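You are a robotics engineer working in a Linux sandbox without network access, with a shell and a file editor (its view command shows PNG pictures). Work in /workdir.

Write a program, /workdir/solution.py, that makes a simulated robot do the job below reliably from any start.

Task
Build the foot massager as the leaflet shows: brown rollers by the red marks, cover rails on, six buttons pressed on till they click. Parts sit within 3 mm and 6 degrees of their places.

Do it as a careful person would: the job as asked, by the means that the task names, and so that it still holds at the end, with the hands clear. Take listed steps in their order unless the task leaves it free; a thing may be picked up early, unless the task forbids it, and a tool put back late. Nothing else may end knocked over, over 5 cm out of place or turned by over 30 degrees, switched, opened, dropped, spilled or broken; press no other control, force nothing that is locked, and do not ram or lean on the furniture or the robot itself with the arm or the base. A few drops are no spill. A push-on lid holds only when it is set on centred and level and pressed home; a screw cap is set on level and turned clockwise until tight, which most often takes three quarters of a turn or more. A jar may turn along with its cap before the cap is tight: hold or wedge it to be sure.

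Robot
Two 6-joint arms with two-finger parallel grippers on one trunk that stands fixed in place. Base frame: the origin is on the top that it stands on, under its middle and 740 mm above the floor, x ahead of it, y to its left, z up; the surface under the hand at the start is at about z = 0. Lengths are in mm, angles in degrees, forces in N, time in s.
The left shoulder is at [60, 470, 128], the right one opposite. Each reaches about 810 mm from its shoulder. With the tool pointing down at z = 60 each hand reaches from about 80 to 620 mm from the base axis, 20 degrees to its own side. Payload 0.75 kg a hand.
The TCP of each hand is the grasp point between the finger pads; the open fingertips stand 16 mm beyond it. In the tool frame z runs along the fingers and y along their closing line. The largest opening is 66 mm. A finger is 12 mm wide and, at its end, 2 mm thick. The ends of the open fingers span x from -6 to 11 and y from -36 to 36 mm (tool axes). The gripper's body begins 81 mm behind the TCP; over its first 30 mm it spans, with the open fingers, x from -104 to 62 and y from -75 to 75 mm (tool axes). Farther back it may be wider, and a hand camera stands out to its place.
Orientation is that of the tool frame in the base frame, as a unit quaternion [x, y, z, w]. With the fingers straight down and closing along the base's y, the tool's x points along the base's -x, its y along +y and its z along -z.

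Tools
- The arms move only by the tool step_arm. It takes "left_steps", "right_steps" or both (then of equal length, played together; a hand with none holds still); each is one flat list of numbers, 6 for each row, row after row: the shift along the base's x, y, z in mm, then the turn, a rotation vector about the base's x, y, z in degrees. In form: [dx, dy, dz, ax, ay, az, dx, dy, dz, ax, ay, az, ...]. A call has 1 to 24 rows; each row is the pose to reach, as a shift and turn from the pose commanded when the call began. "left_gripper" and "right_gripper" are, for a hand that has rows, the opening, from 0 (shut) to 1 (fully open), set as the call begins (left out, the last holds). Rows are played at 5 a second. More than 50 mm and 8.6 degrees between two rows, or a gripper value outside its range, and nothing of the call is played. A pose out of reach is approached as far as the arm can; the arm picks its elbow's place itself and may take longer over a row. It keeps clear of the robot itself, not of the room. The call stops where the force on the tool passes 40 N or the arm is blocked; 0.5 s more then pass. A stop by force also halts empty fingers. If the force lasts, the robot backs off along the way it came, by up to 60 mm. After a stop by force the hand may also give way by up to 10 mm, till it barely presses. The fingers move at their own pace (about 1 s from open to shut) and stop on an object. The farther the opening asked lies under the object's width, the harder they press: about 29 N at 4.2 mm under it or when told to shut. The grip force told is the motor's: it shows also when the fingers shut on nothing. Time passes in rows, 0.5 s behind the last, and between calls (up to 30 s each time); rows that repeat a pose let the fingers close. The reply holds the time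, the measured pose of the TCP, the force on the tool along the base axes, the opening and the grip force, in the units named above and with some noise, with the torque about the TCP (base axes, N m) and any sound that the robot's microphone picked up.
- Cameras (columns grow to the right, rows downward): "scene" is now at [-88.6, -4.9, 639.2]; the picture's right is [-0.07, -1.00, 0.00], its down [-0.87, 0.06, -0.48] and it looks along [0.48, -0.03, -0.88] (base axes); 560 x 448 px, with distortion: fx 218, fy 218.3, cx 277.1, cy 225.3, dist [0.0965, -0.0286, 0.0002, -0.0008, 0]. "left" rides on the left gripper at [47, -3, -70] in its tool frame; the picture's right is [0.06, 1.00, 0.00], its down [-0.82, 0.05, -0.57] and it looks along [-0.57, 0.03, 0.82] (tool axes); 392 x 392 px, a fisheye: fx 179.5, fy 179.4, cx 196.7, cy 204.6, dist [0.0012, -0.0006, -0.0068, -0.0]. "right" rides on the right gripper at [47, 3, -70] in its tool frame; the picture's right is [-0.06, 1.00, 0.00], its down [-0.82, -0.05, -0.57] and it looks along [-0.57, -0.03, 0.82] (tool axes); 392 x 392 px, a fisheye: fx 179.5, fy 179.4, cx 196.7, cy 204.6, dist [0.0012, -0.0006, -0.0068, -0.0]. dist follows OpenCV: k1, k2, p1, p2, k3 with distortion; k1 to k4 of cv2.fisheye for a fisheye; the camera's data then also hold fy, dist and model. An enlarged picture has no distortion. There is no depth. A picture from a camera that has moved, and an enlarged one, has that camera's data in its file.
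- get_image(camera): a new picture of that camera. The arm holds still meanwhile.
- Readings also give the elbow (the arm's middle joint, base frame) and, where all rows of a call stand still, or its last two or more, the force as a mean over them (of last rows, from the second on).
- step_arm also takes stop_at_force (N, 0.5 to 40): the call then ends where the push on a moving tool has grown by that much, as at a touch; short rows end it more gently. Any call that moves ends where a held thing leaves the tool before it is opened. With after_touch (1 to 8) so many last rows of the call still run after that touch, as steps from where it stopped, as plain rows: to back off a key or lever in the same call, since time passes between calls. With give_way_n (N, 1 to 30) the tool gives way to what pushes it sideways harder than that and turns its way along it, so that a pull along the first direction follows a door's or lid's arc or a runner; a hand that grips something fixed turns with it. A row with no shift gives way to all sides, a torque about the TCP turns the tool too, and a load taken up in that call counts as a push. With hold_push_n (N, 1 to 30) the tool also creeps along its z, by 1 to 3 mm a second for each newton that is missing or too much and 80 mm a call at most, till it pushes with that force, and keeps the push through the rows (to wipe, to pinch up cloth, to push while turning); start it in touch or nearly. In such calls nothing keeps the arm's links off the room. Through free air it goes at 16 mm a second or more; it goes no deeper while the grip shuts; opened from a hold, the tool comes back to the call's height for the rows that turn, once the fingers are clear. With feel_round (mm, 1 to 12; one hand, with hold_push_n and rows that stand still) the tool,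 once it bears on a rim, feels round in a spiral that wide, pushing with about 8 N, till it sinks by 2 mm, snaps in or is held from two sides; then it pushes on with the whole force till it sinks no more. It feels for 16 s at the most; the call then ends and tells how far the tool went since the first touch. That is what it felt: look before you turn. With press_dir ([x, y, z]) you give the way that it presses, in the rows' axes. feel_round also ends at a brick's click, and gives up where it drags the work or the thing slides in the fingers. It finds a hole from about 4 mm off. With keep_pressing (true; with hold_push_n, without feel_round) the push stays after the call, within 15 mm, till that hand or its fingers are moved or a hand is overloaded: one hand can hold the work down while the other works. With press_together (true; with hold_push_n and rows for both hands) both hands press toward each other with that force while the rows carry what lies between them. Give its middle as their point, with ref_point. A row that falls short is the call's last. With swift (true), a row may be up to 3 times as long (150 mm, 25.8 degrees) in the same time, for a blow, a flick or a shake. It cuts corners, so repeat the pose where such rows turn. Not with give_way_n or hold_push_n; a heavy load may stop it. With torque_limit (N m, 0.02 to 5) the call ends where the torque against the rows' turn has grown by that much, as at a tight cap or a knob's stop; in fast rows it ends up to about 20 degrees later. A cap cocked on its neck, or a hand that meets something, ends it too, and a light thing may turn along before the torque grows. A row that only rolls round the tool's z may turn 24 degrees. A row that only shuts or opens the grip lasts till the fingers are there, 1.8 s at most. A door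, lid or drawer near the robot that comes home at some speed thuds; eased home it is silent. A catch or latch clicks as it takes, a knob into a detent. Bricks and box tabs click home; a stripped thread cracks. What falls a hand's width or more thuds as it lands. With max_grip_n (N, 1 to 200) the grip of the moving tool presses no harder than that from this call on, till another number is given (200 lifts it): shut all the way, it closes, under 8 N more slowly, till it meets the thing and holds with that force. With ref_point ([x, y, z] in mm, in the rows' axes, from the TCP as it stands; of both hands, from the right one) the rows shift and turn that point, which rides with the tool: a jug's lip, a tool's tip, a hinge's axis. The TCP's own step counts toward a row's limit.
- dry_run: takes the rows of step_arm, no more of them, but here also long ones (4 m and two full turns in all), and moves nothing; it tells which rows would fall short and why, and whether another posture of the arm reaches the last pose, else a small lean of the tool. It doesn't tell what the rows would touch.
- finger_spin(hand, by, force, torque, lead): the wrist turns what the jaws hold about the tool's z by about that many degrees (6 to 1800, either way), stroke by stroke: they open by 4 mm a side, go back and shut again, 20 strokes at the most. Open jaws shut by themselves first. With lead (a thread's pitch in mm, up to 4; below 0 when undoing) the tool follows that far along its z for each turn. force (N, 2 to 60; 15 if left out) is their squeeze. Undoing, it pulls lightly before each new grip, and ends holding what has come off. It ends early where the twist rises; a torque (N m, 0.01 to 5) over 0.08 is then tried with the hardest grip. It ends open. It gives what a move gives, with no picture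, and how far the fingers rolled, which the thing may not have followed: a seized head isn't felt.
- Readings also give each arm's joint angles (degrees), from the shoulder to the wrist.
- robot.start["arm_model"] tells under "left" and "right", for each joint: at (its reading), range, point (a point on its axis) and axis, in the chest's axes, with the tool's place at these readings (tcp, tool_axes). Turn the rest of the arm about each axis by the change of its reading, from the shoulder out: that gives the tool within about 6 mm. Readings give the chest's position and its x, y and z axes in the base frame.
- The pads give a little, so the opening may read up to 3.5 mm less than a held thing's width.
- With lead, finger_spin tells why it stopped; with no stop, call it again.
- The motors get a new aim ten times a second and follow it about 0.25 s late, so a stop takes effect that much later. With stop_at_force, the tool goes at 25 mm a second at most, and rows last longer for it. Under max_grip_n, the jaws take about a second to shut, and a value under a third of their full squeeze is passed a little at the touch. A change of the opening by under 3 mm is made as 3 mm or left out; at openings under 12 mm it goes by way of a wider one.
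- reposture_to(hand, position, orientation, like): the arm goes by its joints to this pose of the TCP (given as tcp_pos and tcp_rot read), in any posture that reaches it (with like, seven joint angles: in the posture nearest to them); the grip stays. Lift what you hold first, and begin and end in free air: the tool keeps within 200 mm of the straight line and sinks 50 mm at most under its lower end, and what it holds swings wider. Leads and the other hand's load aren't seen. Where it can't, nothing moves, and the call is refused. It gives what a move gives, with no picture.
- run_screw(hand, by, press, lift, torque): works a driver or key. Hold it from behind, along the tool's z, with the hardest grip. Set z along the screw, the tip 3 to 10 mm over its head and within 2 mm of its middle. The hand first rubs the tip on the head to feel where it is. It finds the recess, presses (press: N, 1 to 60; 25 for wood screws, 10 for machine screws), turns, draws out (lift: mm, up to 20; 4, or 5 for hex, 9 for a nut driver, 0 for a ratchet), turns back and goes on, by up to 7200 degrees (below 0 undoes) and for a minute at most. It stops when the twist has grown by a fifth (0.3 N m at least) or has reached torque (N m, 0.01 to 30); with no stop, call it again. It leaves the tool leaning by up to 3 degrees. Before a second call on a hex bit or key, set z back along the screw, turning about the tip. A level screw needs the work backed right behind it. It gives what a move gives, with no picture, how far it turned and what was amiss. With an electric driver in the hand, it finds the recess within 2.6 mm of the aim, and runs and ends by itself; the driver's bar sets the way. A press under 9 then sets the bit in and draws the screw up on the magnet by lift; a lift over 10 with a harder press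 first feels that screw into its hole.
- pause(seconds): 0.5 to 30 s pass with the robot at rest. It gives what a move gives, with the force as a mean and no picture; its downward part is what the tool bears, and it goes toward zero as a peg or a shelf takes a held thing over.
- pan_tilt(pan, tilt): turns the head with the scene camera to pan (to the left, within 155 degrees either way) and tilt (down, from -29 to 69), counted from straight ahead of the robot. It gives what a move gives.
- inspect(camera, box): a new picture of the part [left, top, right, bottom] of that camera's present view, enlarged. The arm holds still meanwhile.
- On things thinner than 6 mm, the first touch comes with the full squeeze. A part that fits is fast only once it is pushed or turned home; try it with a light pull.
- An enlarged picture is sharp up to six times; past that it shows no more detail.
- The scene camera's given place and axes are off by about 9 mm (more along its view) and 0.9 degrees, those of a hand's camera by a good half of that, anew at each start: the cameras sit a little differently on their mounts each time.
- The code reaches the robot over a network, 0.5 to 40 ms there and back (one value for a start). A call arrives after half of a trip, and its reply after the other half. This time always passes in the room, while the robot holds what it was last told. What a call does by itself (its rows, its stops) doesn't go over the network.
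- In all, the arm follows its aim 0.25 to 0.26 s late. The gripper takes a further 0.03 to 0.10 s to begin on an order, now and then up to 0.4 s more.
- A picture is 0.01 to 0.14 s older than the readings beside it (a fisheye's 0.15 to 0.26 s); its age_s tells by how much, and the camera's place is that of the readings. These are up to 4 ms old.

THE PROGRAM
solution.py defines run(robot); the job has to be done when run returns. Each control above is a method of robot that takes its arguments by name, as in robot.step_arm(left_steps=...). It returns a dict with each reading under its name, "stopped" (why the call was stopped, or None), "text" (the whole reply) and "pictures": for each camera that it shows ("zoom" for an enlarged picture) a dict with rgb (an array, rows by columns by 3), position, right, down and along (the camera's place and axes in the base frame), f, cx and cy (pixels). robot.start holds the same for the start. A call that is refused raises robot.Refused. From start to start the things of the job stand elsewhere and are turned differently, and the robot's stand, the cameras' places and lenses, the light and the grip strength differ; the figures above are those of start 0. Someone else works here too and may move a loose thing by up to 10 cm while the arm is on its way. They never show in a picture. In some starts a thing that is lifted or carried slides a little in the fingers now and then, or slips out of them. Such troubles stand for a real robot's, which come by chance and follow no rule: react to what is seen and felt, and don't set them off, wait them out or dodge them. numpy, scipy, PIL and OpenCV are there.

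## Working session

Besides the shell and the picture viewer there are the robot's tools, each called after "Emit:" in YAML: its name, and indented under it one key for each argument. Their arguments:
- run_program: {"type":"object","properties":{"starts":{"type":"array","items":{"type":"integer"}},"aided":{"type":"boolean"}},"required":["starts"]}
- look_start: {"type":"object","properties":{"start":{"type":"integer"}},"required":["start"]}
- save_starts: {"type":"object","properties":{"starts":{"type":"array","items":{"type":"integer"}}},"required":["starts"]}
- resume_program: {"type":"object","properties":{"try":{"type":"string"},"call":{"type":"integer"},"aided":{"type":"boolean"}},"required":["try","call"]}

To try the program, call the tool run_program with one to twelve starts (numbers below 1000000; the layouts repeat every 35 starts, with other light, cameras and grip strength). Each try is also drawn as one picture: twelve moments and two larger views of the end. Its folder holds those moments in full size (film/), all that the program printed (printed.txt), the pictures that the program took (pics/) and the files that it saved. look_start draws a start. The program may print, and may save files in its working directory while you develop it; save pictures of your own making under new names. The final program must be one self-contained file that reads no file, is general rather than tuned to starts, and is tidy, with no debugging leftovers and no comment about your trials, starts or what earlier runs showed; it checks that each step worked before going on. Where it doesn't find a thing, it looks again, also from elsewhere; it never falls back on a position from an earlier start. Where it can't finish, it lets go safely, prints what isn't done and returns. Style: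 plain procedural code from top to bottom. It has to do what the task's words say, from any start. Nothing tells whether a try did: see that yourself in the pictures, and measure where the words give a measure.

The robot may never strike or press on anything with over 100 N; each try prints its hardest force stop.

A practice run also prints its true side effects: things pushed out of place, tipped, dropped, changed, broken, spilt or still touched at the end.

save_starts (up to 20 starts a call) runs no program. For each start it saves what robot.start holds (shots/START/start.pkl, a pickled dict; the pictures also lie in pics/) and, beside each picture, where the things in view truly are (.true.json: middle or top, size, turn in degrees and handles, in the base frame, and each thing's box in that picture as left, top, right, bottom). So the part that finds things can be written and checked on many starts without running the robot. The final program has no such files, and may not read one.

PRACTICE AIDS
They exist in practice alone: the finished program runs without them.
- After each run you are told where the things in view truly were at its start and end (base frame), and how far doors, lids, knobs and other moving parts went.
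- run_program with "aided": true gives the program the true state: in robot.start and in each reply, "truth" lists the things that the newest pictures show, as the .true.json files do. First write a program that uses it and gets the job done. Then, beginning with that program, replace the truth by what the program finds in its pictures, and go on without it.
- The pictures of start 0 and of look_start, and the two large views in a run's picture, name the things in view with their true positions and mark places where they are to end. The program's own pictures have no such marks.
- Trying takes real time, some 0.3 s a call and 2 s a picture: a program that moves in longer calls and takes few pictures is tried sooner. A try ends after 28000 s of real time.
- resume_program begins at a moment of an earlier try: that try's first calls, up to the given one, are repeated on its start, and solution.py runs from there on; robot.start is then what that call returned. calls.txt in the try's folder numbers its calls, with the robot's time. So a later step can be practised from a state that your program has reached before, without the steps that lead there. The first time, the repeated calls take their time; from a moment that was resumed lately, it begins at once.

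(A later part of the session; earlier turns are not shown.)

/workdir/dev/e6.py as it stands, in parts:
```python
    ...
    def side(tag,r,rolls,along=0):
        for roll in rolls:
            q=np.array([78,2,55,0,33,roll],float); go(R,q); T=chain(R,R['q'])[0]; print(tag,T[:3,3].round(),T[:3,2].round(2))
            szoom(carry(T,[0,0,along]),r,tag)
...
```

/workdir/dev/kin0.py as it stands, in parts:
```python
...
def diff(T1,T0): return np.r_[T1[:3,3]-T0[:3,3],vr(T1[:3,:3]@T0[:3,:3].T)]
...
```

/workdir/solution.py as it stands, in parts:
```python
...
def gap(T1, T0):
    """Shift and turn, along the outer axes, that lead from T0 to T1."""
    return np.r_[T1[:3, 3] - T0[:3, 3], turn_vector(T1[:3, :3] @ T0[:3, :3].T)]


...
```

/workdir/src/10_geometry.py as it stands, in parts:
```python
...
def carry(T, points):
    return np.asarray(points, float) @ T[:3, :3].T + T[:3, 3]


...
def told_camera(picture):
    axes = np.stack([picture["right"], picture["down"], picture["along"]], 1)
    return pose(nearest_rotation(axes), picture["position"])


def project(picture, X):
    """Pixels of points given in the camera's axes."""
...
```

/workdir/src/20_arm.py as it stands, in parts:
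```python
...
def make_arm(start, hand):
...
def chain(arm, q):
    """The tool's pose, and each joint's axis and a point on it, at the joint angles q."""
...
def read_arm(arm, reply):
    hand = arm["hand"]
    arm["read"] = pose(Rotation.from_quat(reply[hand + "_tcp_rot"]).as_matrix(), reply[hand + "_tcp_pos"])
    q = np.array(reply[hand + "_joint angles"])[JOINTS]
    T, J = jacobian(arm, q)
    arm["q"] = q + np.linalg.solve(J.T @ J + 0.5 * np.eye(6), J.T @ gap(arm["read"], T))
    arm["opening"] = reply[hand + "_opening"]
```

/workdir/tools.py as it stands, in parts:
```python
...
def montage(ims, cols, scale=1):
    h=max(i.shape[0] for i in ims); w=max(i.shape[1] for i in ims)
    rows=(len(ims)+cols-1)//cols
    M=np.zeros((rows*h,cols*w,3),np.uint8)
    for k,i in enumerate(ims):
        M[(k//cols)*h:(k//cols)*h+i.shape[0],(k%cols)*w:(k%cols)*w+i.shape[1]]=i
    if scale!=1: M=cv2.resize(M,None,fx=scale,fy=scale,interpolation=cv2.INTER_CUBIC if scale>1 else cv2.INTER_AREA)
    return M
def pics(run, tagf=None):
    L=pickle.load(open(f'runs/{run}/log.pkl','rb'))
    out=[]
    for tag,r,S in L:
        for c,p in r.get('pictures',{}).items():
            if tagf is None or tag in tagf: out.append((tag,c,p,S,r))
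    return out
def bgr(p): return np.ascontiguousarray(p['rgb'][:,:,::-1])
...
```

View /workdir/v/a.png

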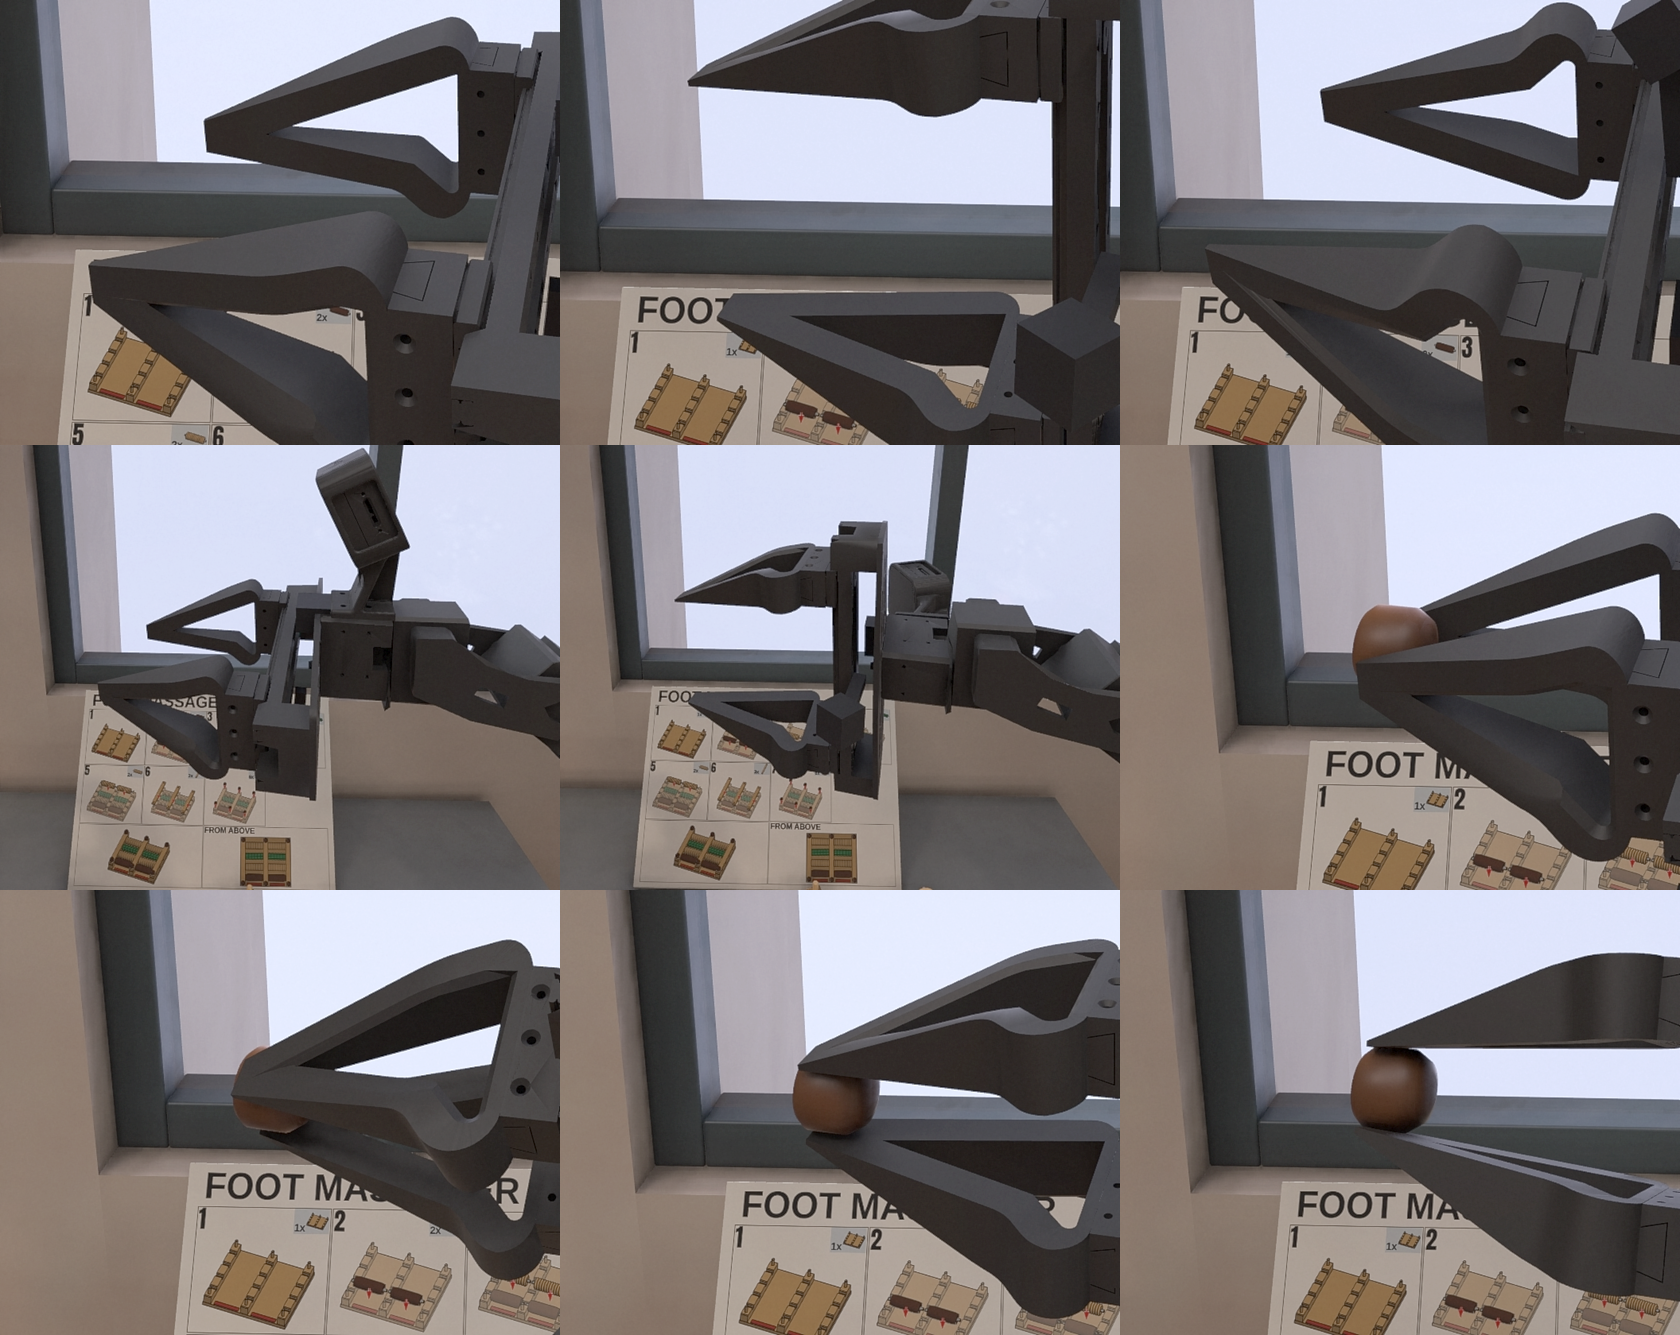

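View /workdir/v/b.png

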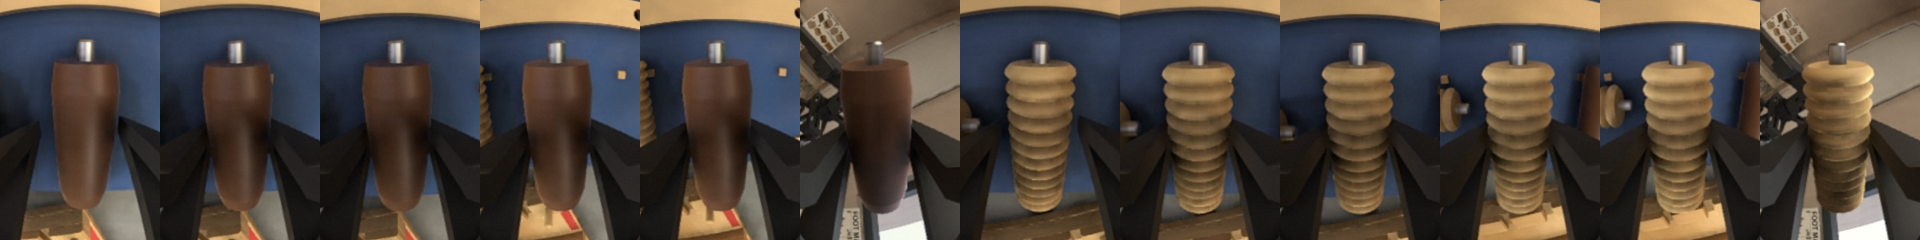

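View /workdir/v/c.png

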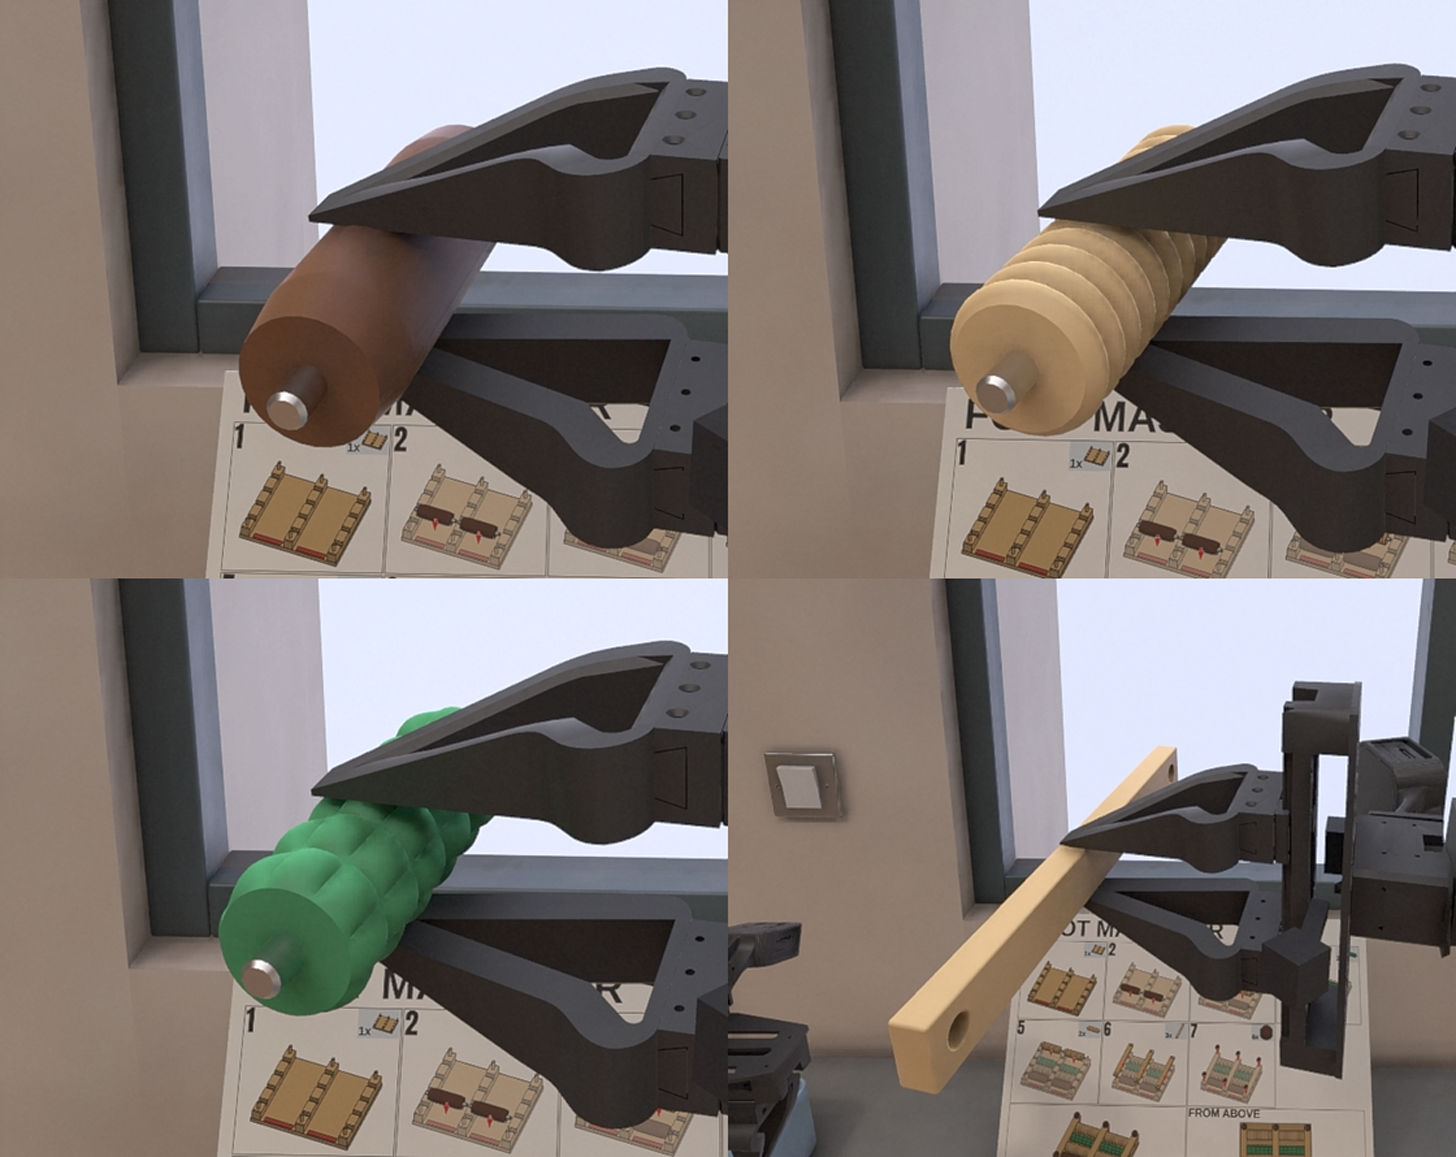

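```bash
cd /workdir
python - <<'E'
import pickle
from tools import *
for f in('00_head','10_geometry','20_arm'): exec(open(f'src/{f}.py').read())
np.set_printoptions(suppress=True,linewidth=200,precision=1)
P=pics('012_start0'); st=pickle.load(open('shots/0/start.pkl','rb')); a=make_arm(st,'right')
V=[]
for t,c,p,S,r in P:
    if t in('f','g'):
        read_arm(a,S); V.append((p,inv(told_camera(p))@a['read']))
# annotated: (view, side(+1/-1 unknown), vertex, u, v)
ims=[cv2.resize((255*(bgr(p)/255)**.6).astype(np.uint8),None,fx=1.6,fy=1.6,interpolation=cv2.INTER_CUBIC) for p,T in V[:4]]
for im,(p,T) in zip(ims,V):
    for y in(-33,33):
        for x in range(-30,31,10):
            for z in range(16,-65,-10):
                u,v=project(p,carry(T,[x,y,z]))*1.6; cv2.circle(im,(int(u),int(v)),3 if x==0 else 2,(0,255,0) if y>0 else (0,0,255),-1)
cv2.imwrite('v/a.png',montage(ims,2))
E
```

```text
(no output)
```

View /workdir/v/a.png

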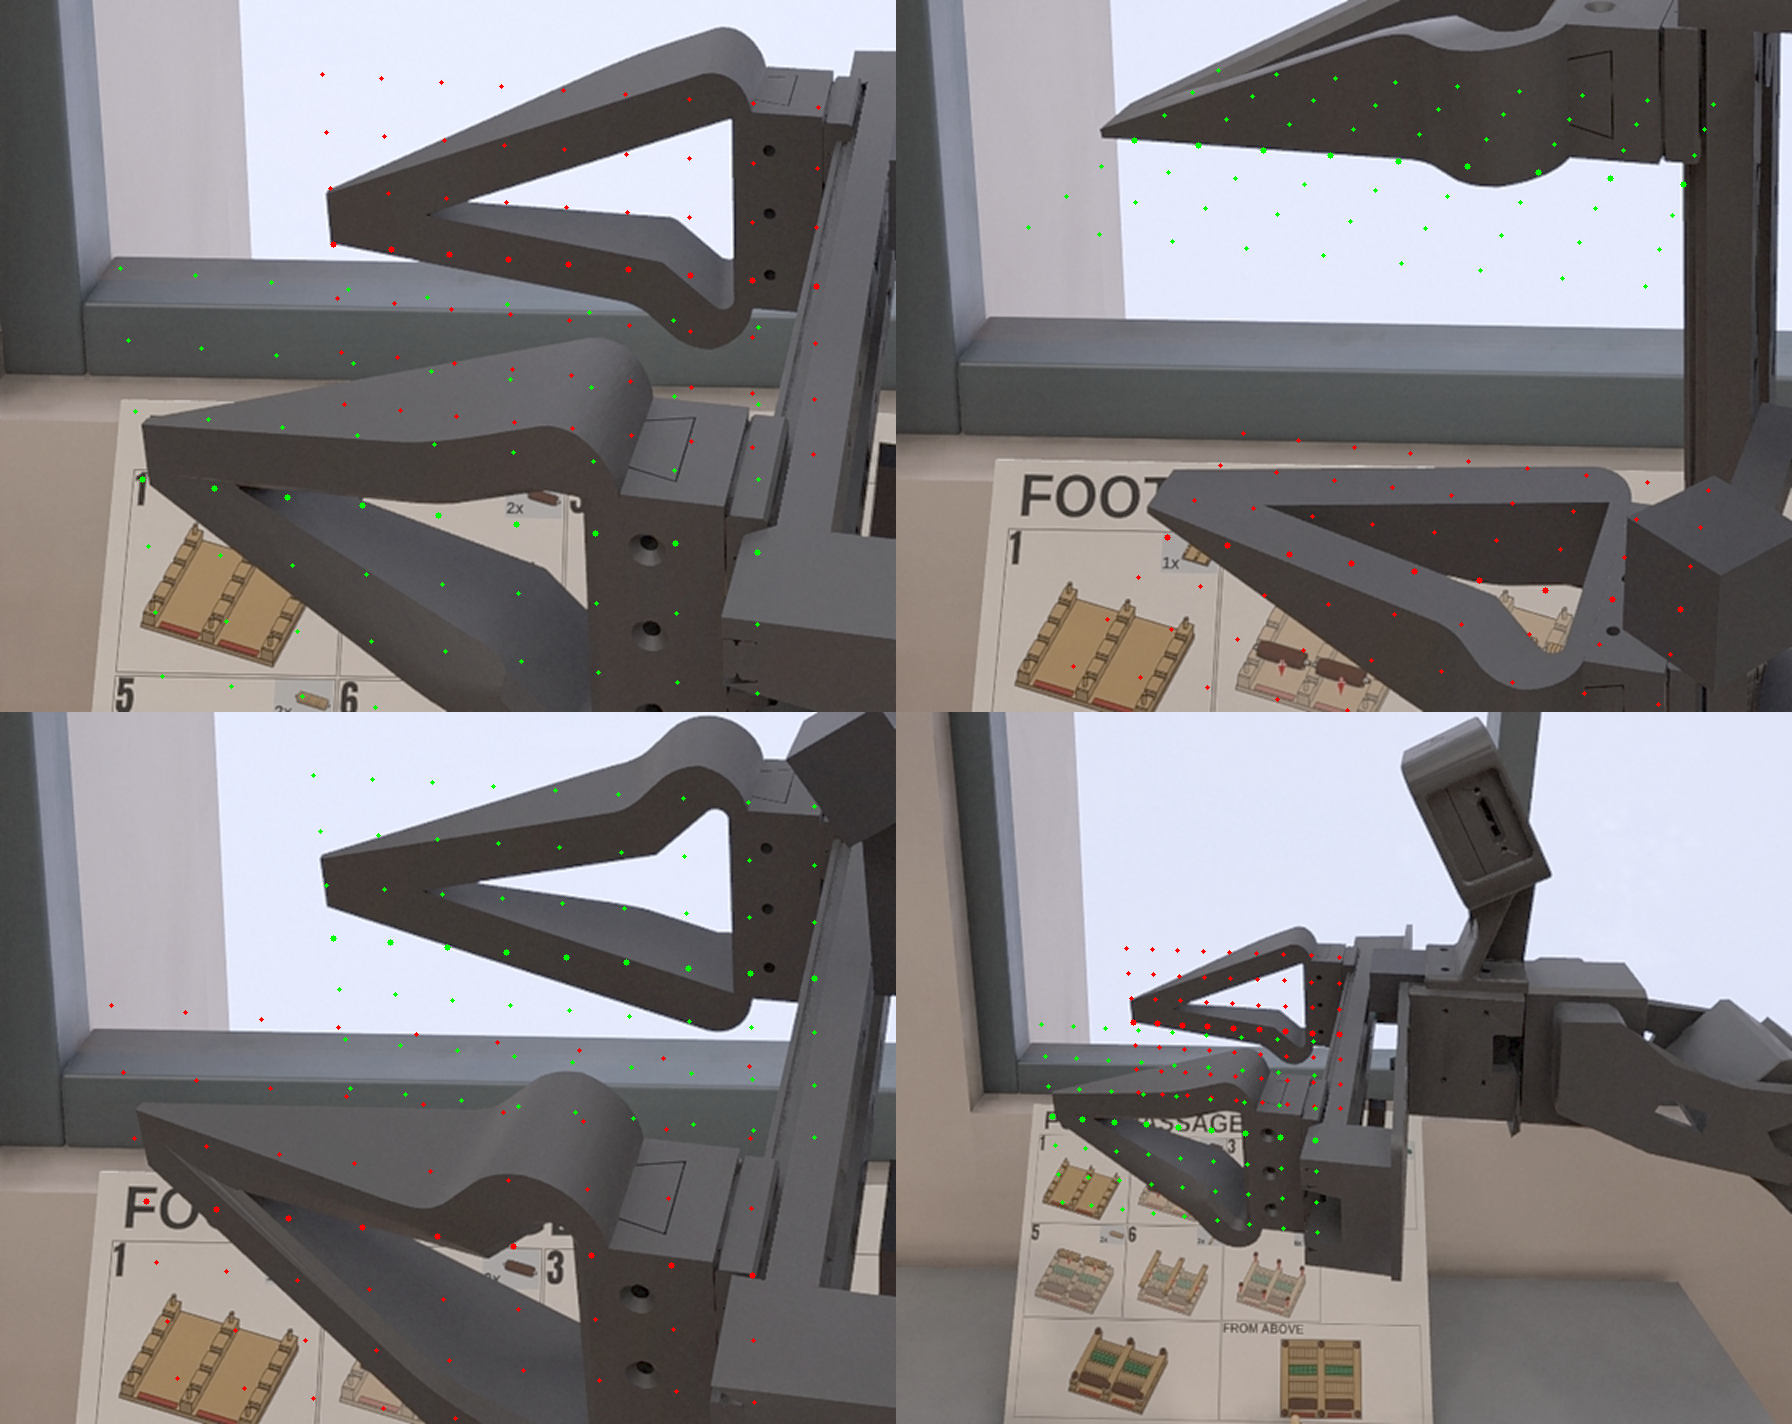

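```bash
cd /workdir
python - <<'E'
import pickle
for f in('00_head','10_geometry','20_arm'): exec(open(f'src/{f}.py').read())
np.set_printoptions(suppress=True,linewidth=200,precision=3)
st=pickle.load(open('shots/0/start.pkl','rb'))
for h in('left','right'):
    a=make_arm(st,h)
    T,ax,pt=chain(a,np.zeros(6)); print(h);print(T,ax,pt,sep='\n')
print({k:v for k,v in st['pictures']['left'].items() if k!='rgb'})
print({k:v for k,v in st['pictures']['scene'].items() if k!='rgb'})
Q=[];S=[]
for s in range(35):
    st=pickle.load(open(f'shots/{s}/start.pkl','rb'))
    Q.append(st['left_joint angles']+st['right_joint angles']+st['left_tcp_pos']+st['right_tcp_pos']); S.append(np.r_[make_arm(st,'left')['points'][1],make_arm(st,'right')['points'][1],st['pictures']['scene']['position']])
print(np.min(Q,0),np.max(Q,0),np.min(S,0),np.max(S,0),sep='\n')
E
```

```text
left
[[  1.      0.001  -0.001 119.398]
 [ -0.001   1.     -0.    470.022]
 [  0.001   0.      1.    927.791]
 [  0.      0.      0.      1.   ]]
[[ 0.  0. -1.]
 [-0.  1.  0.]
 [-0.  1. -0.]
 [-0.  0. -1.]
 [ 0.  1.  0.]
 [-0.  0. -1.]]
[[ 60.    470.1    80.   ]
 [ 60.    470.1   128.   ]
 [119.478 470.121 428.012]
 [119.512 470.051 628.075]
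 [119.517 470.039 728.064]
 [119.533 470.059 832.779]]
right
[[   1.      -0.001   -0.001  119.466]
 [   0.001    1.       0.    -469.878]
 [   0.001   -0.       1.     927.823]
 [   0.       0.       0.       1.   ]]
[[ 0.  0.  1.]
 [-0.  1.  0.]
 [-0.  1.  0.]
 [-0.  0.  1.]
 [-0.  1. -0.]
 [-0.  0.  1.]]
[[  60.    -469.9     80.   ]
 [  60.    -469.9    128.   ]
 [ 119.506 -469.909  428.035]
 [ 119.505 -469.88   628.024]
 [ 119.462 -469.927  728.101]
 [ 119.469 -469.955  832.813]]
{'position': array([240.4,  11.9, 288.5]), 'right': array([-0.055,  0.998,  0.016]), 'down': array([0.82 , 0.036, 0.571]), 'along': array([ 0.569,  0.044, -0.821]), 'f': 179.5, 'cx': 196.7, 'cy': 204.6, 'fy': 179.4, 'dist': array([ 0.001, -0.001, -0.007, -0.   ]), 'model': 'fisheye', 'age_s': 0.152}
{'position': array([-88.6,  -4.9, 639.2]), 'right': array([-0.069, -0.998,  0.   ]), 'down': array([-0.873,  0.06 , -0.484]), 'along': array([ 0.483, -0.033, -0.875]), 'f': 218.0, 'cx': 277.1, 'cy': 225.3, 'fy': 218.3, 'dist': array([ 0.097, -0.029,  0.   , -0.001,  0.   ]), 'model': 'radial', 'age_s': 0.045}
[   0.1   -3.8    0.    13.7   -0.1   85.4    0.1    9.   -13.7    0.    71.1   -0.1   88.7    8.9  284.    -5.   203.1  272.3 -419.2  218.6]
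[  64.3   49.     0.    99.3    0.2  118.2   64.    49.7    6.1    0.    94.9    0.3  112.3   49.4  394.7  469.6  272.3  433.1 -187.   344.9]
[  59.8  469.8  127.8   59.8 -470.2  127.8  -96.6  -11.1  632.3]
[  60.2  470.2  128.2   60.2 -469.8  128.2  -76.8   12.8  651.8]
```

```bash
cd /workdir && mkdir -p old && cp src/*.py old/ && cat > src/00_head.py <<'E'
"""Builds the foot massager: eight rollers into the frame, three rails over them, six buttons on the pegs.

Lengths are in mm and angles in degrees. A pose is a 4 x 4 matrix. A thing is a dict with its kind and
its pose. The own x of a roller, rail or button runs along its length or axis (a button's from the hole
to the dome). The frame's own x runs along the rollers, and its red marks lie towards its own -y.
"""
import itertools

import cv2
import numpy as np
from numpy.linalg import inv, norm
from scipy.optimize import least_squares
from scipy.spatial.transform import Rotation

ROWS = ("smooth", "ribbed", "green", "ribbed")
ROLLERS = ("smooth", "ribbed", "green")
WALLS, SLOTS, PEGS = (-111.3, 0.0, 111.3), (-68.25, -22.75, 22.75, 68.25), (-93.2, 93.2)
PLATE_TOP, SLOT_FLOOR, WALL_TOP, PEG_TOP = 11.6, 26.3, 35.6, 57.0

SHOULDER, UPPER_ARM, FOREARM, WRIST_TO_TOOL = (60.0, 470.0, 128.0), (59.5, 0.0, 300.0), 300.0, 199.7
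PLAY = np.array([0.2, 0.85, 0.5, 0.22, 0.25, 0.3])
UP = np.array([0.0, 0.0, 1.0])
DOWN = np.diag([-1.0, 1.0, -1.0])


E
cat > src/10_geometry.py <<'E'
# ---------------------------------------------------------------- poses

def turn(vector):
    """Rotation matrices of rotation vectors."""
    vector = np.asarray(vector, float)
    return Rotation.from_rotvec(vector.reshape(-1, 3), degrees=True).as_matrix().reshape(vector.shape + (3,))


def about(axis, angle):
    """Rotation matrices about "x", "y" or "z"."""
    return turn(np.multiply.outer(angle, np.eye(3)["xyz".index(axis)]))


def pose(R=np.eye(3), p=(0, 0, 0)):
    T = np.zeros(np.broadcast_shapes(np.shape(R)[:-2], np.shape(p)[:-1]) + (4, 4))
    T[..., :3, :3], T[..., :3, 3], T[..., 3, 3] = R, p, 1
    return T


def twist(x):
    """The pose of a shift and a turn, given as six numbers."""
    x = np.asarray(x, float)
    return pose(turn(x[..., 3:]), x[..., :3])


def gap(T1, T0):
    """Shift and turn, along the outer axes, that lead from T0 to T1."""
    R = T1[..., :3, :3] @ np.swapaxes(T0[..., :3, :3], -1, -2)
    vector = Rotation.from_matrix(R.reshape(-1, 3, 3)).as_rotvec(degrees=True).reshape(R.shape[:-1])
    return np.concatenate([T1[..., :3, 3] - T0[..., :3, 3], vector], -1)


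def moved(T, x):
    """T after a shift, and a turn about its own origin, along the outer axes."""
    x = np.asarray(x, float)
    return pose(turn(x[..., 3:]) @ T[..., :3, :3], T[..., :3, 3] + x[..., :3])


def raised(T, height):
    return pose(T[..., :3, :3], T[..., :3, 3] + height * UP)


def carry(T, points):
    points = np.asarray(points, float)
    return points @ np.swapaxes(T[..., :3, :3], -1, -2) + (T[:3, 3] if T.ndim == 2 else T[..., None, :3, 3])


def unit(v):
    return v / (norm(v, axis=-1, keepdims=True) + 1e-12)


def angle_between(a, b):
    return np.degrees(np.arccos(np.clip((unit(a) * unit(b)).sum(-1), -1, 1)))


def heading(v):
    return np.degrees(np.arctan2(v[..., 1], v[..., 0]))


def grid(*axes):
    return np.stack(np.meshgrid(*axes, indexing="ij"), -1).reshape(-1, len(axes)).astype(float)


E
cat > src/20_shapes.py <<'E'
# ---------------------------------------------------------------- shapes

def body_profile(kind):
    """Places along the axis of a turned part's body, and its radius there."""
    if kind == "button":
        return np.array([[-9, -8.6, -7.5, -5, -2, 1, 3.5, 5.5, 7, 8.2, 9],
                         [7.6, 8.5, 9.3, 10, 10.4, 10.4, 9.9, 8.8, 7.2, 5, 2]], float)
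    s = np.linspace(-43, 43, 73)
    if kind == "smooth":
        return s, np.interp(abs(s), [30, 43], [15.2, 13.8])
    if kind == "ribbed":
        return s, 12.9 + 2.4 * abs(np.sin(np.pi * s * 12 / 86))
    return s, 13.5 + 2.0 * abs(np.sin(np.pi * s * 6 / 86))


PROFILES = {kind: body_profile(kind) for kind in ROLLERS + ("button",)}
AXLE_END, AXLE_RADIUS, RAIL_HALF, RAIL_HOLE, BUTTON_HOLE, PEG_RADIUS = 53.0, 3.9, (105, 11, 6), 5.0, 4.2, 3.95
FINGER = dict(back=-1.7, front=7.5, tip=1.7, back_slope=0.33, front_slope=0.19, slope=0.38)


def box_distance(P, half, middle=(0, 0, 0)):
    d = np.abs(P - middle) - half
    return np.maximum(np.maximum(d[..., 0], d[..., 1]), d[..., 2])


def distance(thing, points):
    """About how far the points lie from the thing; below zero inside it."""
    P = carry(inv(thing["pose"]), points)
    kind, x, y, z = thing["kind"], P[..., 0], P[..., 1], P[..., 2]
    if kind in PROFILES:
        s, r = PROFILES[kind]
        body = np.maximum(np.hypot(y, z) - np.interp(x, s, r), abs(x) - s[-1])
        if kind == "button":
            return np.maximum(body, norm(P, axis=-1) - 12.2)
        return np.minimum(body, np.maximum(np.hypot(y, z) - AXLE_RADIUS, abs(x) - AXLE_END))
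    if kind == "rail":
        return np.maximum(box_distance(P, RAIL_HALF), RAIL_HOLE - np.hypot(abs(x) - PEGS[1], y))
    if kind == "frame":
        x, y = np.minimum(abs(x), abs(abs(x) - WALLS[2])), abs(y)
        beside = np.minimum(np.minimum(abs(y - SLOTS[2]), abs(y - SLOTS[3])) - 4.8, 105 - y)
        teeth = np.maximum(np.maximum(-beside, z - WALL_TOP), z - WALL_TOP + 2 - beside)
        wall = np.maximum(np.maximum(x - 11, y - 105), np.minimum(z - SLOT_FLOOR, teeth))
        peg = np.maximum(np.hypot(x, y - PEGS[1]) - PEG_RADIUS, z - PEG_TOP)
        return np.minimum(np.minimum(wall, peg), box_distance(P, (123, 105, PLATE_TOP)))
    if kind == "fingers":
        y, back = abs(y) - thing["opening"] / 2, 16 - z
        front = FINGER["front"] + FINGER["front_slope"] * back + 0.6 * np.maximum(back - 50, 0)
        return np.max([-back, -y, y - FINGER["tip"] - FINGER["slope"] * back, x - front, back - 80,
                       FINGER["back"] - FINGER["back_slope"] * back - x], axis=0)
    return box_distance(P, thing["half"])


def lines(ends, step):
    """Points along straight edges, and the edges' directions."""
    points, directions = [], []
    for a, b in np.array(ends, float):
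        count = max(2, int(norm(b - a) / step))
        points.append(a + np.outer(np.arange(1, count + 1) / (count + 1), b - a))
        directions.append(np.tile(unit(b - a), (count, 1)))
    return np.concatenate(points), np.concatenate(directions)


def circle(middle, radius, axis, count):
    a = np.radians(np.arange(count) * 360 / count)
    ring = np.roll(np.stack([0 * a, np.cos(a), np.sin(a)], 1), "xyz".index(axis), 1)
    return middle + radius * ring, np.cross(np.eye(3)["xyz".index(axis)], ring)


def turned_contour(s, r, eye, steps=48):
    """Where the rays from the eye graze a body turned about x, and the contour's direction there."""
    ds, dr = np.repeat(np.diff(s), 2), np.repeat(np.diff(r), 2)
    a = np.radians(np.linspace(0, 360, steps + 1))
    ring, axis = np.stack([0 * a, np.cos(a), np.sin(a)], 1), np.array([1.0, 0, 0])
    P = np.repeat(s, 2)[1:-1, None, None] * axis + np.repeat(r, 2)[1:-1, None, None] * ring
    N = unit(ds[:, None, None] * ring - dr[:, None, None] * axis)
    facing, both, found = ((eye - P) * N).sum(2), np.concatenate([P, N], 2), []
    for i, j in ((np.s_[:-1], np.s_[1:]), (np.s_[::2, :-1], np.s_[::2, 1:])):
        at = facing[i] * facing[j] < 0
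        t = (facing[i][at] / (facing[i][at] - facing[j][at]))[:, None]
        found.append(both[i][at] * (1 - t) + both[j][at] * t)
    P, N = np.split(np.concatenate(found), 2, 1)
    return P, unit(np.cross(N, eye - P))


def frame_edges():
    ends = []
    for s in (-1, 1):
        for z in (1, PLATE_TOP - 1):
            ends += [[(-121, 106 * s, z), (121, 106 * s, z)], [(124 * s, -103, z), (124 * s, 103, z)]]
        ends += [[(19 * s, y, 11.8), (92.3 * s, y, 11.8)] for y in (-103.3, -91.2)]
        ends += [[(x * s, -103.3, 11.8), (x * s, -91.2, 11.8)] for x in (19, 92.3)]
    teeth = list(zip([-105] + [y + 4.8 for y in SLOTS], [y - 4.8 for y in SLOTS] + [105]))
    for wall in WALLS:
        for x in (wall - 11, wall + 11):
            ends.append([(x, -105, PLATE_TOP), (x, 105, PLATE_TOP)])
            ends += [[(x, a + 2, WALL_TOP), (x, b - 2, WALL_TOP)] for a, b in teeth]
            ends += [[(x, y - 4.8, SLOT_FLOOR), (x, y + 4.8, SLOT_FLOOR)] for y in SLOTS]
        across = [(y, z) for a, b in teeth for y, z in ((a, WALL_TOP - 2), (a + 2, WALL_TOP),
                                                        (b, WALL_TOP - 2), (b - 2, WALL_TOP))]
        across += [(y + d, SLOT_FLOOR) for y in SLOTS for d in (-4.8, 4.8)]
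        ends += [[(wall - 11, y, z), (wall + 11, y, z)] for y, z in across]
    return lines(ends, 5)


FRAME_EDGES = frame_edges()


def outline(thing, eye):
    """Points on the edges that the thing shows to the eye, and the edges' directions, in its own axes."""
    kind, eye = thing["kind"], carry(inv(thing["pose"]), eye)
    if kind == "button":
        s, r = PROFILES[kind]
        pieces = [turned_contour(np.r_[s[0], s, s[-1]], np.r_[0, r, 0], eye, 72)]
        if eye[0] < s[0]:
            pieces.append(circle([s[0], 0, 0], BUTTON_HOLE, "x", 24))
    elif kind in ROLLERS:
        s, r = PROFILES[kind]
        end_s = np.r_[np.linspace(s[-1], AXLE_END - 1, 7), AXLE_END, AXLE_END]
        end_r = np.r_[[AXLE_RADIUS] * 7, AXLE_RADIUS - 1, 0]
        pieces = [turned_contour(np.r_[-end_s[::-1], s, end_s], np.r_[end_r[::-1], r, end_r], eye)]
        if abs(eye[0]) > s[-1] + 8:
            pieces.append(circle([np.sign(eye[0]) * s[-1], 0, 0], r[-1], "x", 24))
    elif kind == "rail":
        corners = grid(*[(-1, 1)] * 3) * np.subtract(RAIL_HALF, 0.3)
        pieces = [lines([(a, b) for a, b in itertools.combinations(corners, 2) if (a != b).sum() == 1], 3)]
        pieces += [circle([x, 0, np.sign(eye[2]) * RAIL_HALF[2]], RAIL_HOLE, "z", 24) for x in PEGS]
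    elif kind == "frame":
        pieces = [FRAME_EDGES]
        for x, y in grid(WALLS, PEGS):
            side = PEG_RADIUS * unit(np.cross(UP, eye - [x, y, 0]))
            ends = [[[x, y, WALL_TOP + 1] + d, [x, y, PEG_TOP] + d] for d in (side, -side)]
            pieces.append(lines(ends, 4))
    else:
        ends = []
        for s in (-1, 1):
            y, f = thing["opening"] / 2, FINGER
            path = [(f["back"] - 35 * f["back_slope"], s * (y + f["tip"] + 35 * f["slope"]), -19),
                    (f["back"], s * (y + f["tip"]), 16)]
            ends.append(path)
            path = [(f["back"], s * (y + f["tip"]), 16), (f["back"], s * y, 16), (f["front"], s * y, 16),
                    (f["front"] + 45 * f["front_slope"], s * y, -29)]
            ends += list(zip(path, path[1:]))
        pieces = [lines(ends, 1)]
    return [np.concatenate(part) for part in zip(*pieces)]


E
cat > dev/lib.py <<'E'
import sys,glob,pickle,time; sys.path.insert(0,'/workdir')
from tools import *
import os
exec(compile(''.join(open(f).read() for f in sorted(glob.glob('/workdir/src/*.py'))),'/workdir/v/all.py','exec'))
open('/workdir/v/all.py','w').write(''.join(open(f).read() for f in sorted(glob.glob('/workdir/src/*.py'))))
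np.set_printoptions(suppress=True,linewidth=200,precision=2)
def draw(view,things,scale=2,others=(),col=(0,255,0),im=None,gamma=.8):
    if im is None: im=cv2.resize((255*(bgr(view)/255)**gamma).astype(np.uint8),None,fx=scale,fy=scale,interpolation=cv2.INTER_CUBIC)
    for t in things:
        P,D=visible_edges(view,t,others)
        for u,v in pixels(view,carry(t['pose'],P)):
            cv2.circle(im,(int(((u+.5)*scale-.5)*16),int(((v+.5)*scale-.5)*16)),11,col,-1,cv2.LINE_AA,4)
    return im
E
grep -h '"right"\|"position"' -A3 start0/pics/000_left.json | head -12; cat start0/pics/000_left.json | head -c 600
```

```text
{"position": [240.4, 11.9, 288.5], "right": [-0.0546, 0.9983, 0.0157], "down": [0.8204, 0.0358, 0.5706], "along": [0.5691, 0.0441, -0.8211], "f": 179.5, "cx": 196.7, "cy": 204.6, "fy": 179.4, "dist": [0.0012, -0.0006, -0.0068, -0.0], "model": "fisheye", "age_s": 0.152}
{"position": [240.4, 11.9, 288.5], "right": [-0.0546, 0.9983, 0.0157], "down": [0.8204, 0.0358, 0.5706], "along": [0.5691, 0.0441, -0.8211], "f": 179.5, "cx": 196.7, "cy": 204.6, "fy": 179.4, "dist": [0.0012, -0.0006, -0.0068, -0.0], "model": "fisheye", "age_s": 0.152}
```

```bash
cd /workdir && rm src/20_arm.py && cat > src/30_edges.py <<'E'
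# ---------------------------------------------------------------- fitting shapes to pictures

def told_camera(picture):
    U, _, V = np.linalg.svd(np.stack([picture["right"], picture["down"], picture["along"]], 1))
    return pose(U @ V, picture["position"])


def make_view(picture, camera):
    """A picture with its camera's pose, brought to a common brightness."""
    image = picture["rgb"].astype(np.float32)
    image *= 150 / max(np.percentile(image[::4, ::4].max(2), 80), 40)
    return dict(picture, pose=camera, image=cv2.GaussianBlur(image, (0, 0), 0.7))


def pixels(view, points):
    X = carry(inv(view["pose"]), points)
    x, y, z = X[..., 0], X[..., 1], X[..., 2]
    if view.get("model") == "fisheye":
        r = np.hypot(x, y) + 1e-9
        t = np.minimum(np.arctan2(r, z), 1.6)
        scale = t * np.polyval(np.r_[view["dist"][::-1], 1], t * t) / r
    else:
        scale = 1 / np.maximum(z, 1e-3)
        if view.get("model") == "radial":
            k1, k2, _, _, k3 = view["dist"]
            scale = scale * np.polyval([k3, k2, k1, 1], np.minimum((x * x + y * y) * scale ** 2, 3))
    return np.stack([view["cx"] + view["f"] * scale * x, view["cy"] + view.get("fy", view["f"]) * scale * y], -1)


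def sample(image, uv, how=cv2.INTER_LINEAR):
    return cv2.remap(image, uv.astype(np.float32), None, how, borderMode=cv2.BORDER_REPLICATE)


def in_picture(view, uv, margin=4):
    inside = ((uv > margin) & (uv < np.array(view["rgb"].shape[1::-1]) - margin)).all(-1)
    if view.get("model") == "fisheye":
        inside &= norm(uv - [view["cx"], view["cy"]], axis=-1) < view["f"]
    return inside


def hidden(points, eye, things, margin):
    """Which of the points lie behind the things, or within the margin of doing so."""
    rays, result = unit(eye - points), np.zeros(len(points), bool)
    for thing in things:
        size = {"button": 14, "frame": 170, "rail": 108, "fingers": 110}.get(thing["kind"], 56)
        size = norm(thing["half"]) if "half" in thing else size
        offset = thing["pose"][:3, 3] - points
        near = ~result & (norm(np.cross(offset, rays), axis=1) < size) & ((offset * rays).sum(1) > -size)
        if near.any():
            steps = np.r_[np.geomspace(0.8, 30, 22), np.arange(33, 130, 3)] + max(margin, 0) * 2
            steps = steps[steps < norm(eye - points[near], axis=1).min() - 10]
            march = points[near, None] + rays[near, None] * steps[:, None]
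            result[near] = (distance(thing, march) < margin).any(1)
    return result


def visible_edges(view, thing, others):
    eye = view["pose"][:3, 3]
    P, D = outline(thing, eye)
    X = carry(thing["pose"], P)
    keep = in_picture(view, pixels(view, X))
    keep[keep] = ~hidden(X[keep], eye, [thing], -0.15)
    keep[keep] = ~hidden(X[keep], eye, [other for other in others if other is not thing], 1.0)
    return P[keep], D[keep]


def edge_motion(view, T, P, D):
    """Pixels of edge points, the edges' normals there, and how the pixels move when the pose T changes."""
    uv = pixels(view, carry(T, P))
    normal = unit(pixels(view, carry(T, P + 0.1 * D)) - uv)[:, ::-1] * [1, -1]
    return uv, normal, (pixels(view, carry(T @ twist(0.01 * np.eye(6)), P)) - uv) / 0.01


def pixels_per_mm(view, T):
    return view["f"] / norm(T[:3, 3] - view["pose"][:3, 3])


def find_edges(view, uv, normal, reach):
    """How far along each normal the likeliest edge lies, and whether there is one."""
    steps = np.arange(-np.ceil(reach) - 1, reach + 1.5, 0.5)
    track = uv[:, None] + steps[:, None] * normal[:, None]
    sideways = (normal[:, ::-1] * [1, -1])[:, None]
    colours = sum(sample(view["image"], track + k * sideways, cv2.INTER_CUBIC) for k in (-1, 0, 1)) / 3
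    change = norm(colours[:, 2:] - colours[:, :-2], axis=2)
    before, here, after, steps = change[:, :-2], change[:, 1:-1], change[:, 2:], steps[2:-2]
    merit = ((here >= before) & (here > after)) * np.minimum(here, 25) * np.exp(-1.4 * (steps / reach) ** 2)
    best = np.arange(len(uv)), merit.argmax(1)
    bend = np.minimum(before[best] - 2 * here[best] + after[best], -1e-6)
    return steps[best[1]] + 0.25 * (before[best] - after[best]) / bend, (merit[best] > 0) & (here[best] > 4)


def refine(views, thing, others, spread, reaches=(2.0, 1.2, 0.6)):
    """The thing, moved till its edges lie on those in the views, with the share of them that is found.

    The spread tells how far off the given pose may be, along and about the thing's own axes."""
    fit, x, doubt = dict(thing, share=0.0, count=0), np.zeros(6), np.diag(np.asarray(spread, float) ** -2)
    others = [other for other in others if other is not thing]
    for reach in reaches:
        rows, offsets, widths, total = [np.zeros((0, 6))], [[]], [[]], 0
        for view in views:
            P, D = visible_edges(view, fit, others)
            if len(P):
                uv, normal, motion = edge_motion(view, fit["pose"], P, D)
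                span = max(2.0, reach * pixels_per_mm(view, fit["pose"]))
                offset, found = find_edges(view, uv, normal, span)
                rows.append((motion * normal).sum(2).T[found])
                offsets.append(offset[found])
                widths.append(np.full(found.sum(), span / 4))
                total += len(P)
        A, b, width = np.concatenate(rows), np.concatenate(offsets), np.concatenate(widths)
        if len(b) < 10:
            return dict(fit, share=0.0, count=0)
        step = np.zeros(6)
        for _ in range(12):
            weight = 0.25 / (width ** 2 + (A @ step - b) ** 2)
            sureness = A.T @ (A * weight[:, None]) + doubt
            step = np.linalg.solve(sureness, A.T @ (weight * b) - doubt @ x)
        x, count = x + step, (abs(A @ step - b) < 1.6 * width).sum()
        fit.update(pose=fit["pose"] @ twist(step), share=count / total, count=count, sureness=sureness)
    return fit


def edge_field(view, blur):
    """For each pixel, how clearly and which way an edge runs through it (the angle is doubled)."""
    image = cv2.GaussianBlur(view["image"], (0, 0), blur)
    gx, gy = cv2.Sobel(image, -1, 1, 0) * blur / 12, cv2.Sobel(image, -1, 0, 1) * blur / 12
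    xx, xy, yy = (gx * gx).sum(2), (gx * gy).sum(2), (gy * gy).sum(2)
    return np.stack([xx - yy, 2 * xy], 2) / (xx + yy + 16)[..., None]


def locate(view, thing, others, spread):
    """The thing, moved to where its edges agree best with the view's, by a search over the spread."""
    rng, spread = np.random.default_rng(0), np.asarray(spread, float)
    P, D = visible_edges(view, thing, others)
    if len(P) < 10:
        return dict(thing, agreement=0.0)
    uv, normal, motion = edge_motion(view, thing["pose"], P[::len(P) // 200 + 1], D[::len(P) // 200 + 1])
    wanted = np.stack([normal[:, 0] ** 2 - normal[:, 1] ** 2, 2 * normal[:, 0] * normal[:, 1]], 1)
    field = edge_field(view, max(1.2, 0.7 * pixels_per_mm(view, thing["pose"])))
    tries = rng.normal(size=(4000, 6)) * rng.choice([0.3, 1, 1], (4000, 1))
    for k in range(10):
        places = uv + np.tensordot(tries * spread, motion, 1)
        score = np.einsum("kni,ni->k", sample(field, places), wanted) / len(uv) - 0.003 * (tries ** 2).sum(1)
        best = tries[np.argsort(-score)[:20]]
        tries = np.r_[best, np.repeat(best, 25, 0) + rng.normal(size=(500, 6)) * 0.35 * 0.75 ** k]
    return dict(thing, pose=thing["pose"] @ twist(best[0] * spread), agreement=score.max())


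E
cat > dev/g1.py <<'E'
from lib import *
# in-hand fits in the tool frame, start 0
st=pickle.load(open('shots/0/start.pkl','rb'))
rd=lambda S,h:pose(Rotation.from_quat(S[h+'_tcp_rot']).as_matrix(),S[h+'_tcp_pos'])
M=inv(rd(st,'right'))@told_camera(st['pictures']['right'])
P=pics('011_start0')
V=[(make_view(p,M),S['right_opening']) for t,c,p,S,r in P if t=='fz']
ims=[]
for v,o in V:
    f=dict(kind='fingers',pose=np.eye(4),opening=o)
    t=time.time(); f=locate(v,f,[],[4,4,4,.5,.5,.5]); f=refine([v],f,[],[3,3,3,1,1,1]); print(o,f['agreement'],f['share'],gap(f['pose'],np.eye(4)),time.time()-t)
    ims.append(draw(v,[f],2))
cv2.imwrite('v/a.png',montage(ims,2))
E
python dev/g1.py
```

```text
66.0 0.5153415420734089 0.7962962962962963 [-5.16  1.73  3.95  0.51 -3.28  0.4 ] 0.05787086486816406
40.0 0.4625931280493262 0.5185185185185185 [-18.39   0.99   1.    -3.41   1.09  -1.1 ] 0.03589653968811035
22.1 0.7795530121911696 0.5740740740740741 [-16.4    1.32  -2.49  -0.92  -0.44  -0.04] 0.037214040756225586
6.0 0.9266888896376766 0.4537037037037037 [-10.36   1.77  -1.6    0.44  -1.17   0.22] 0.030052900314331055
```

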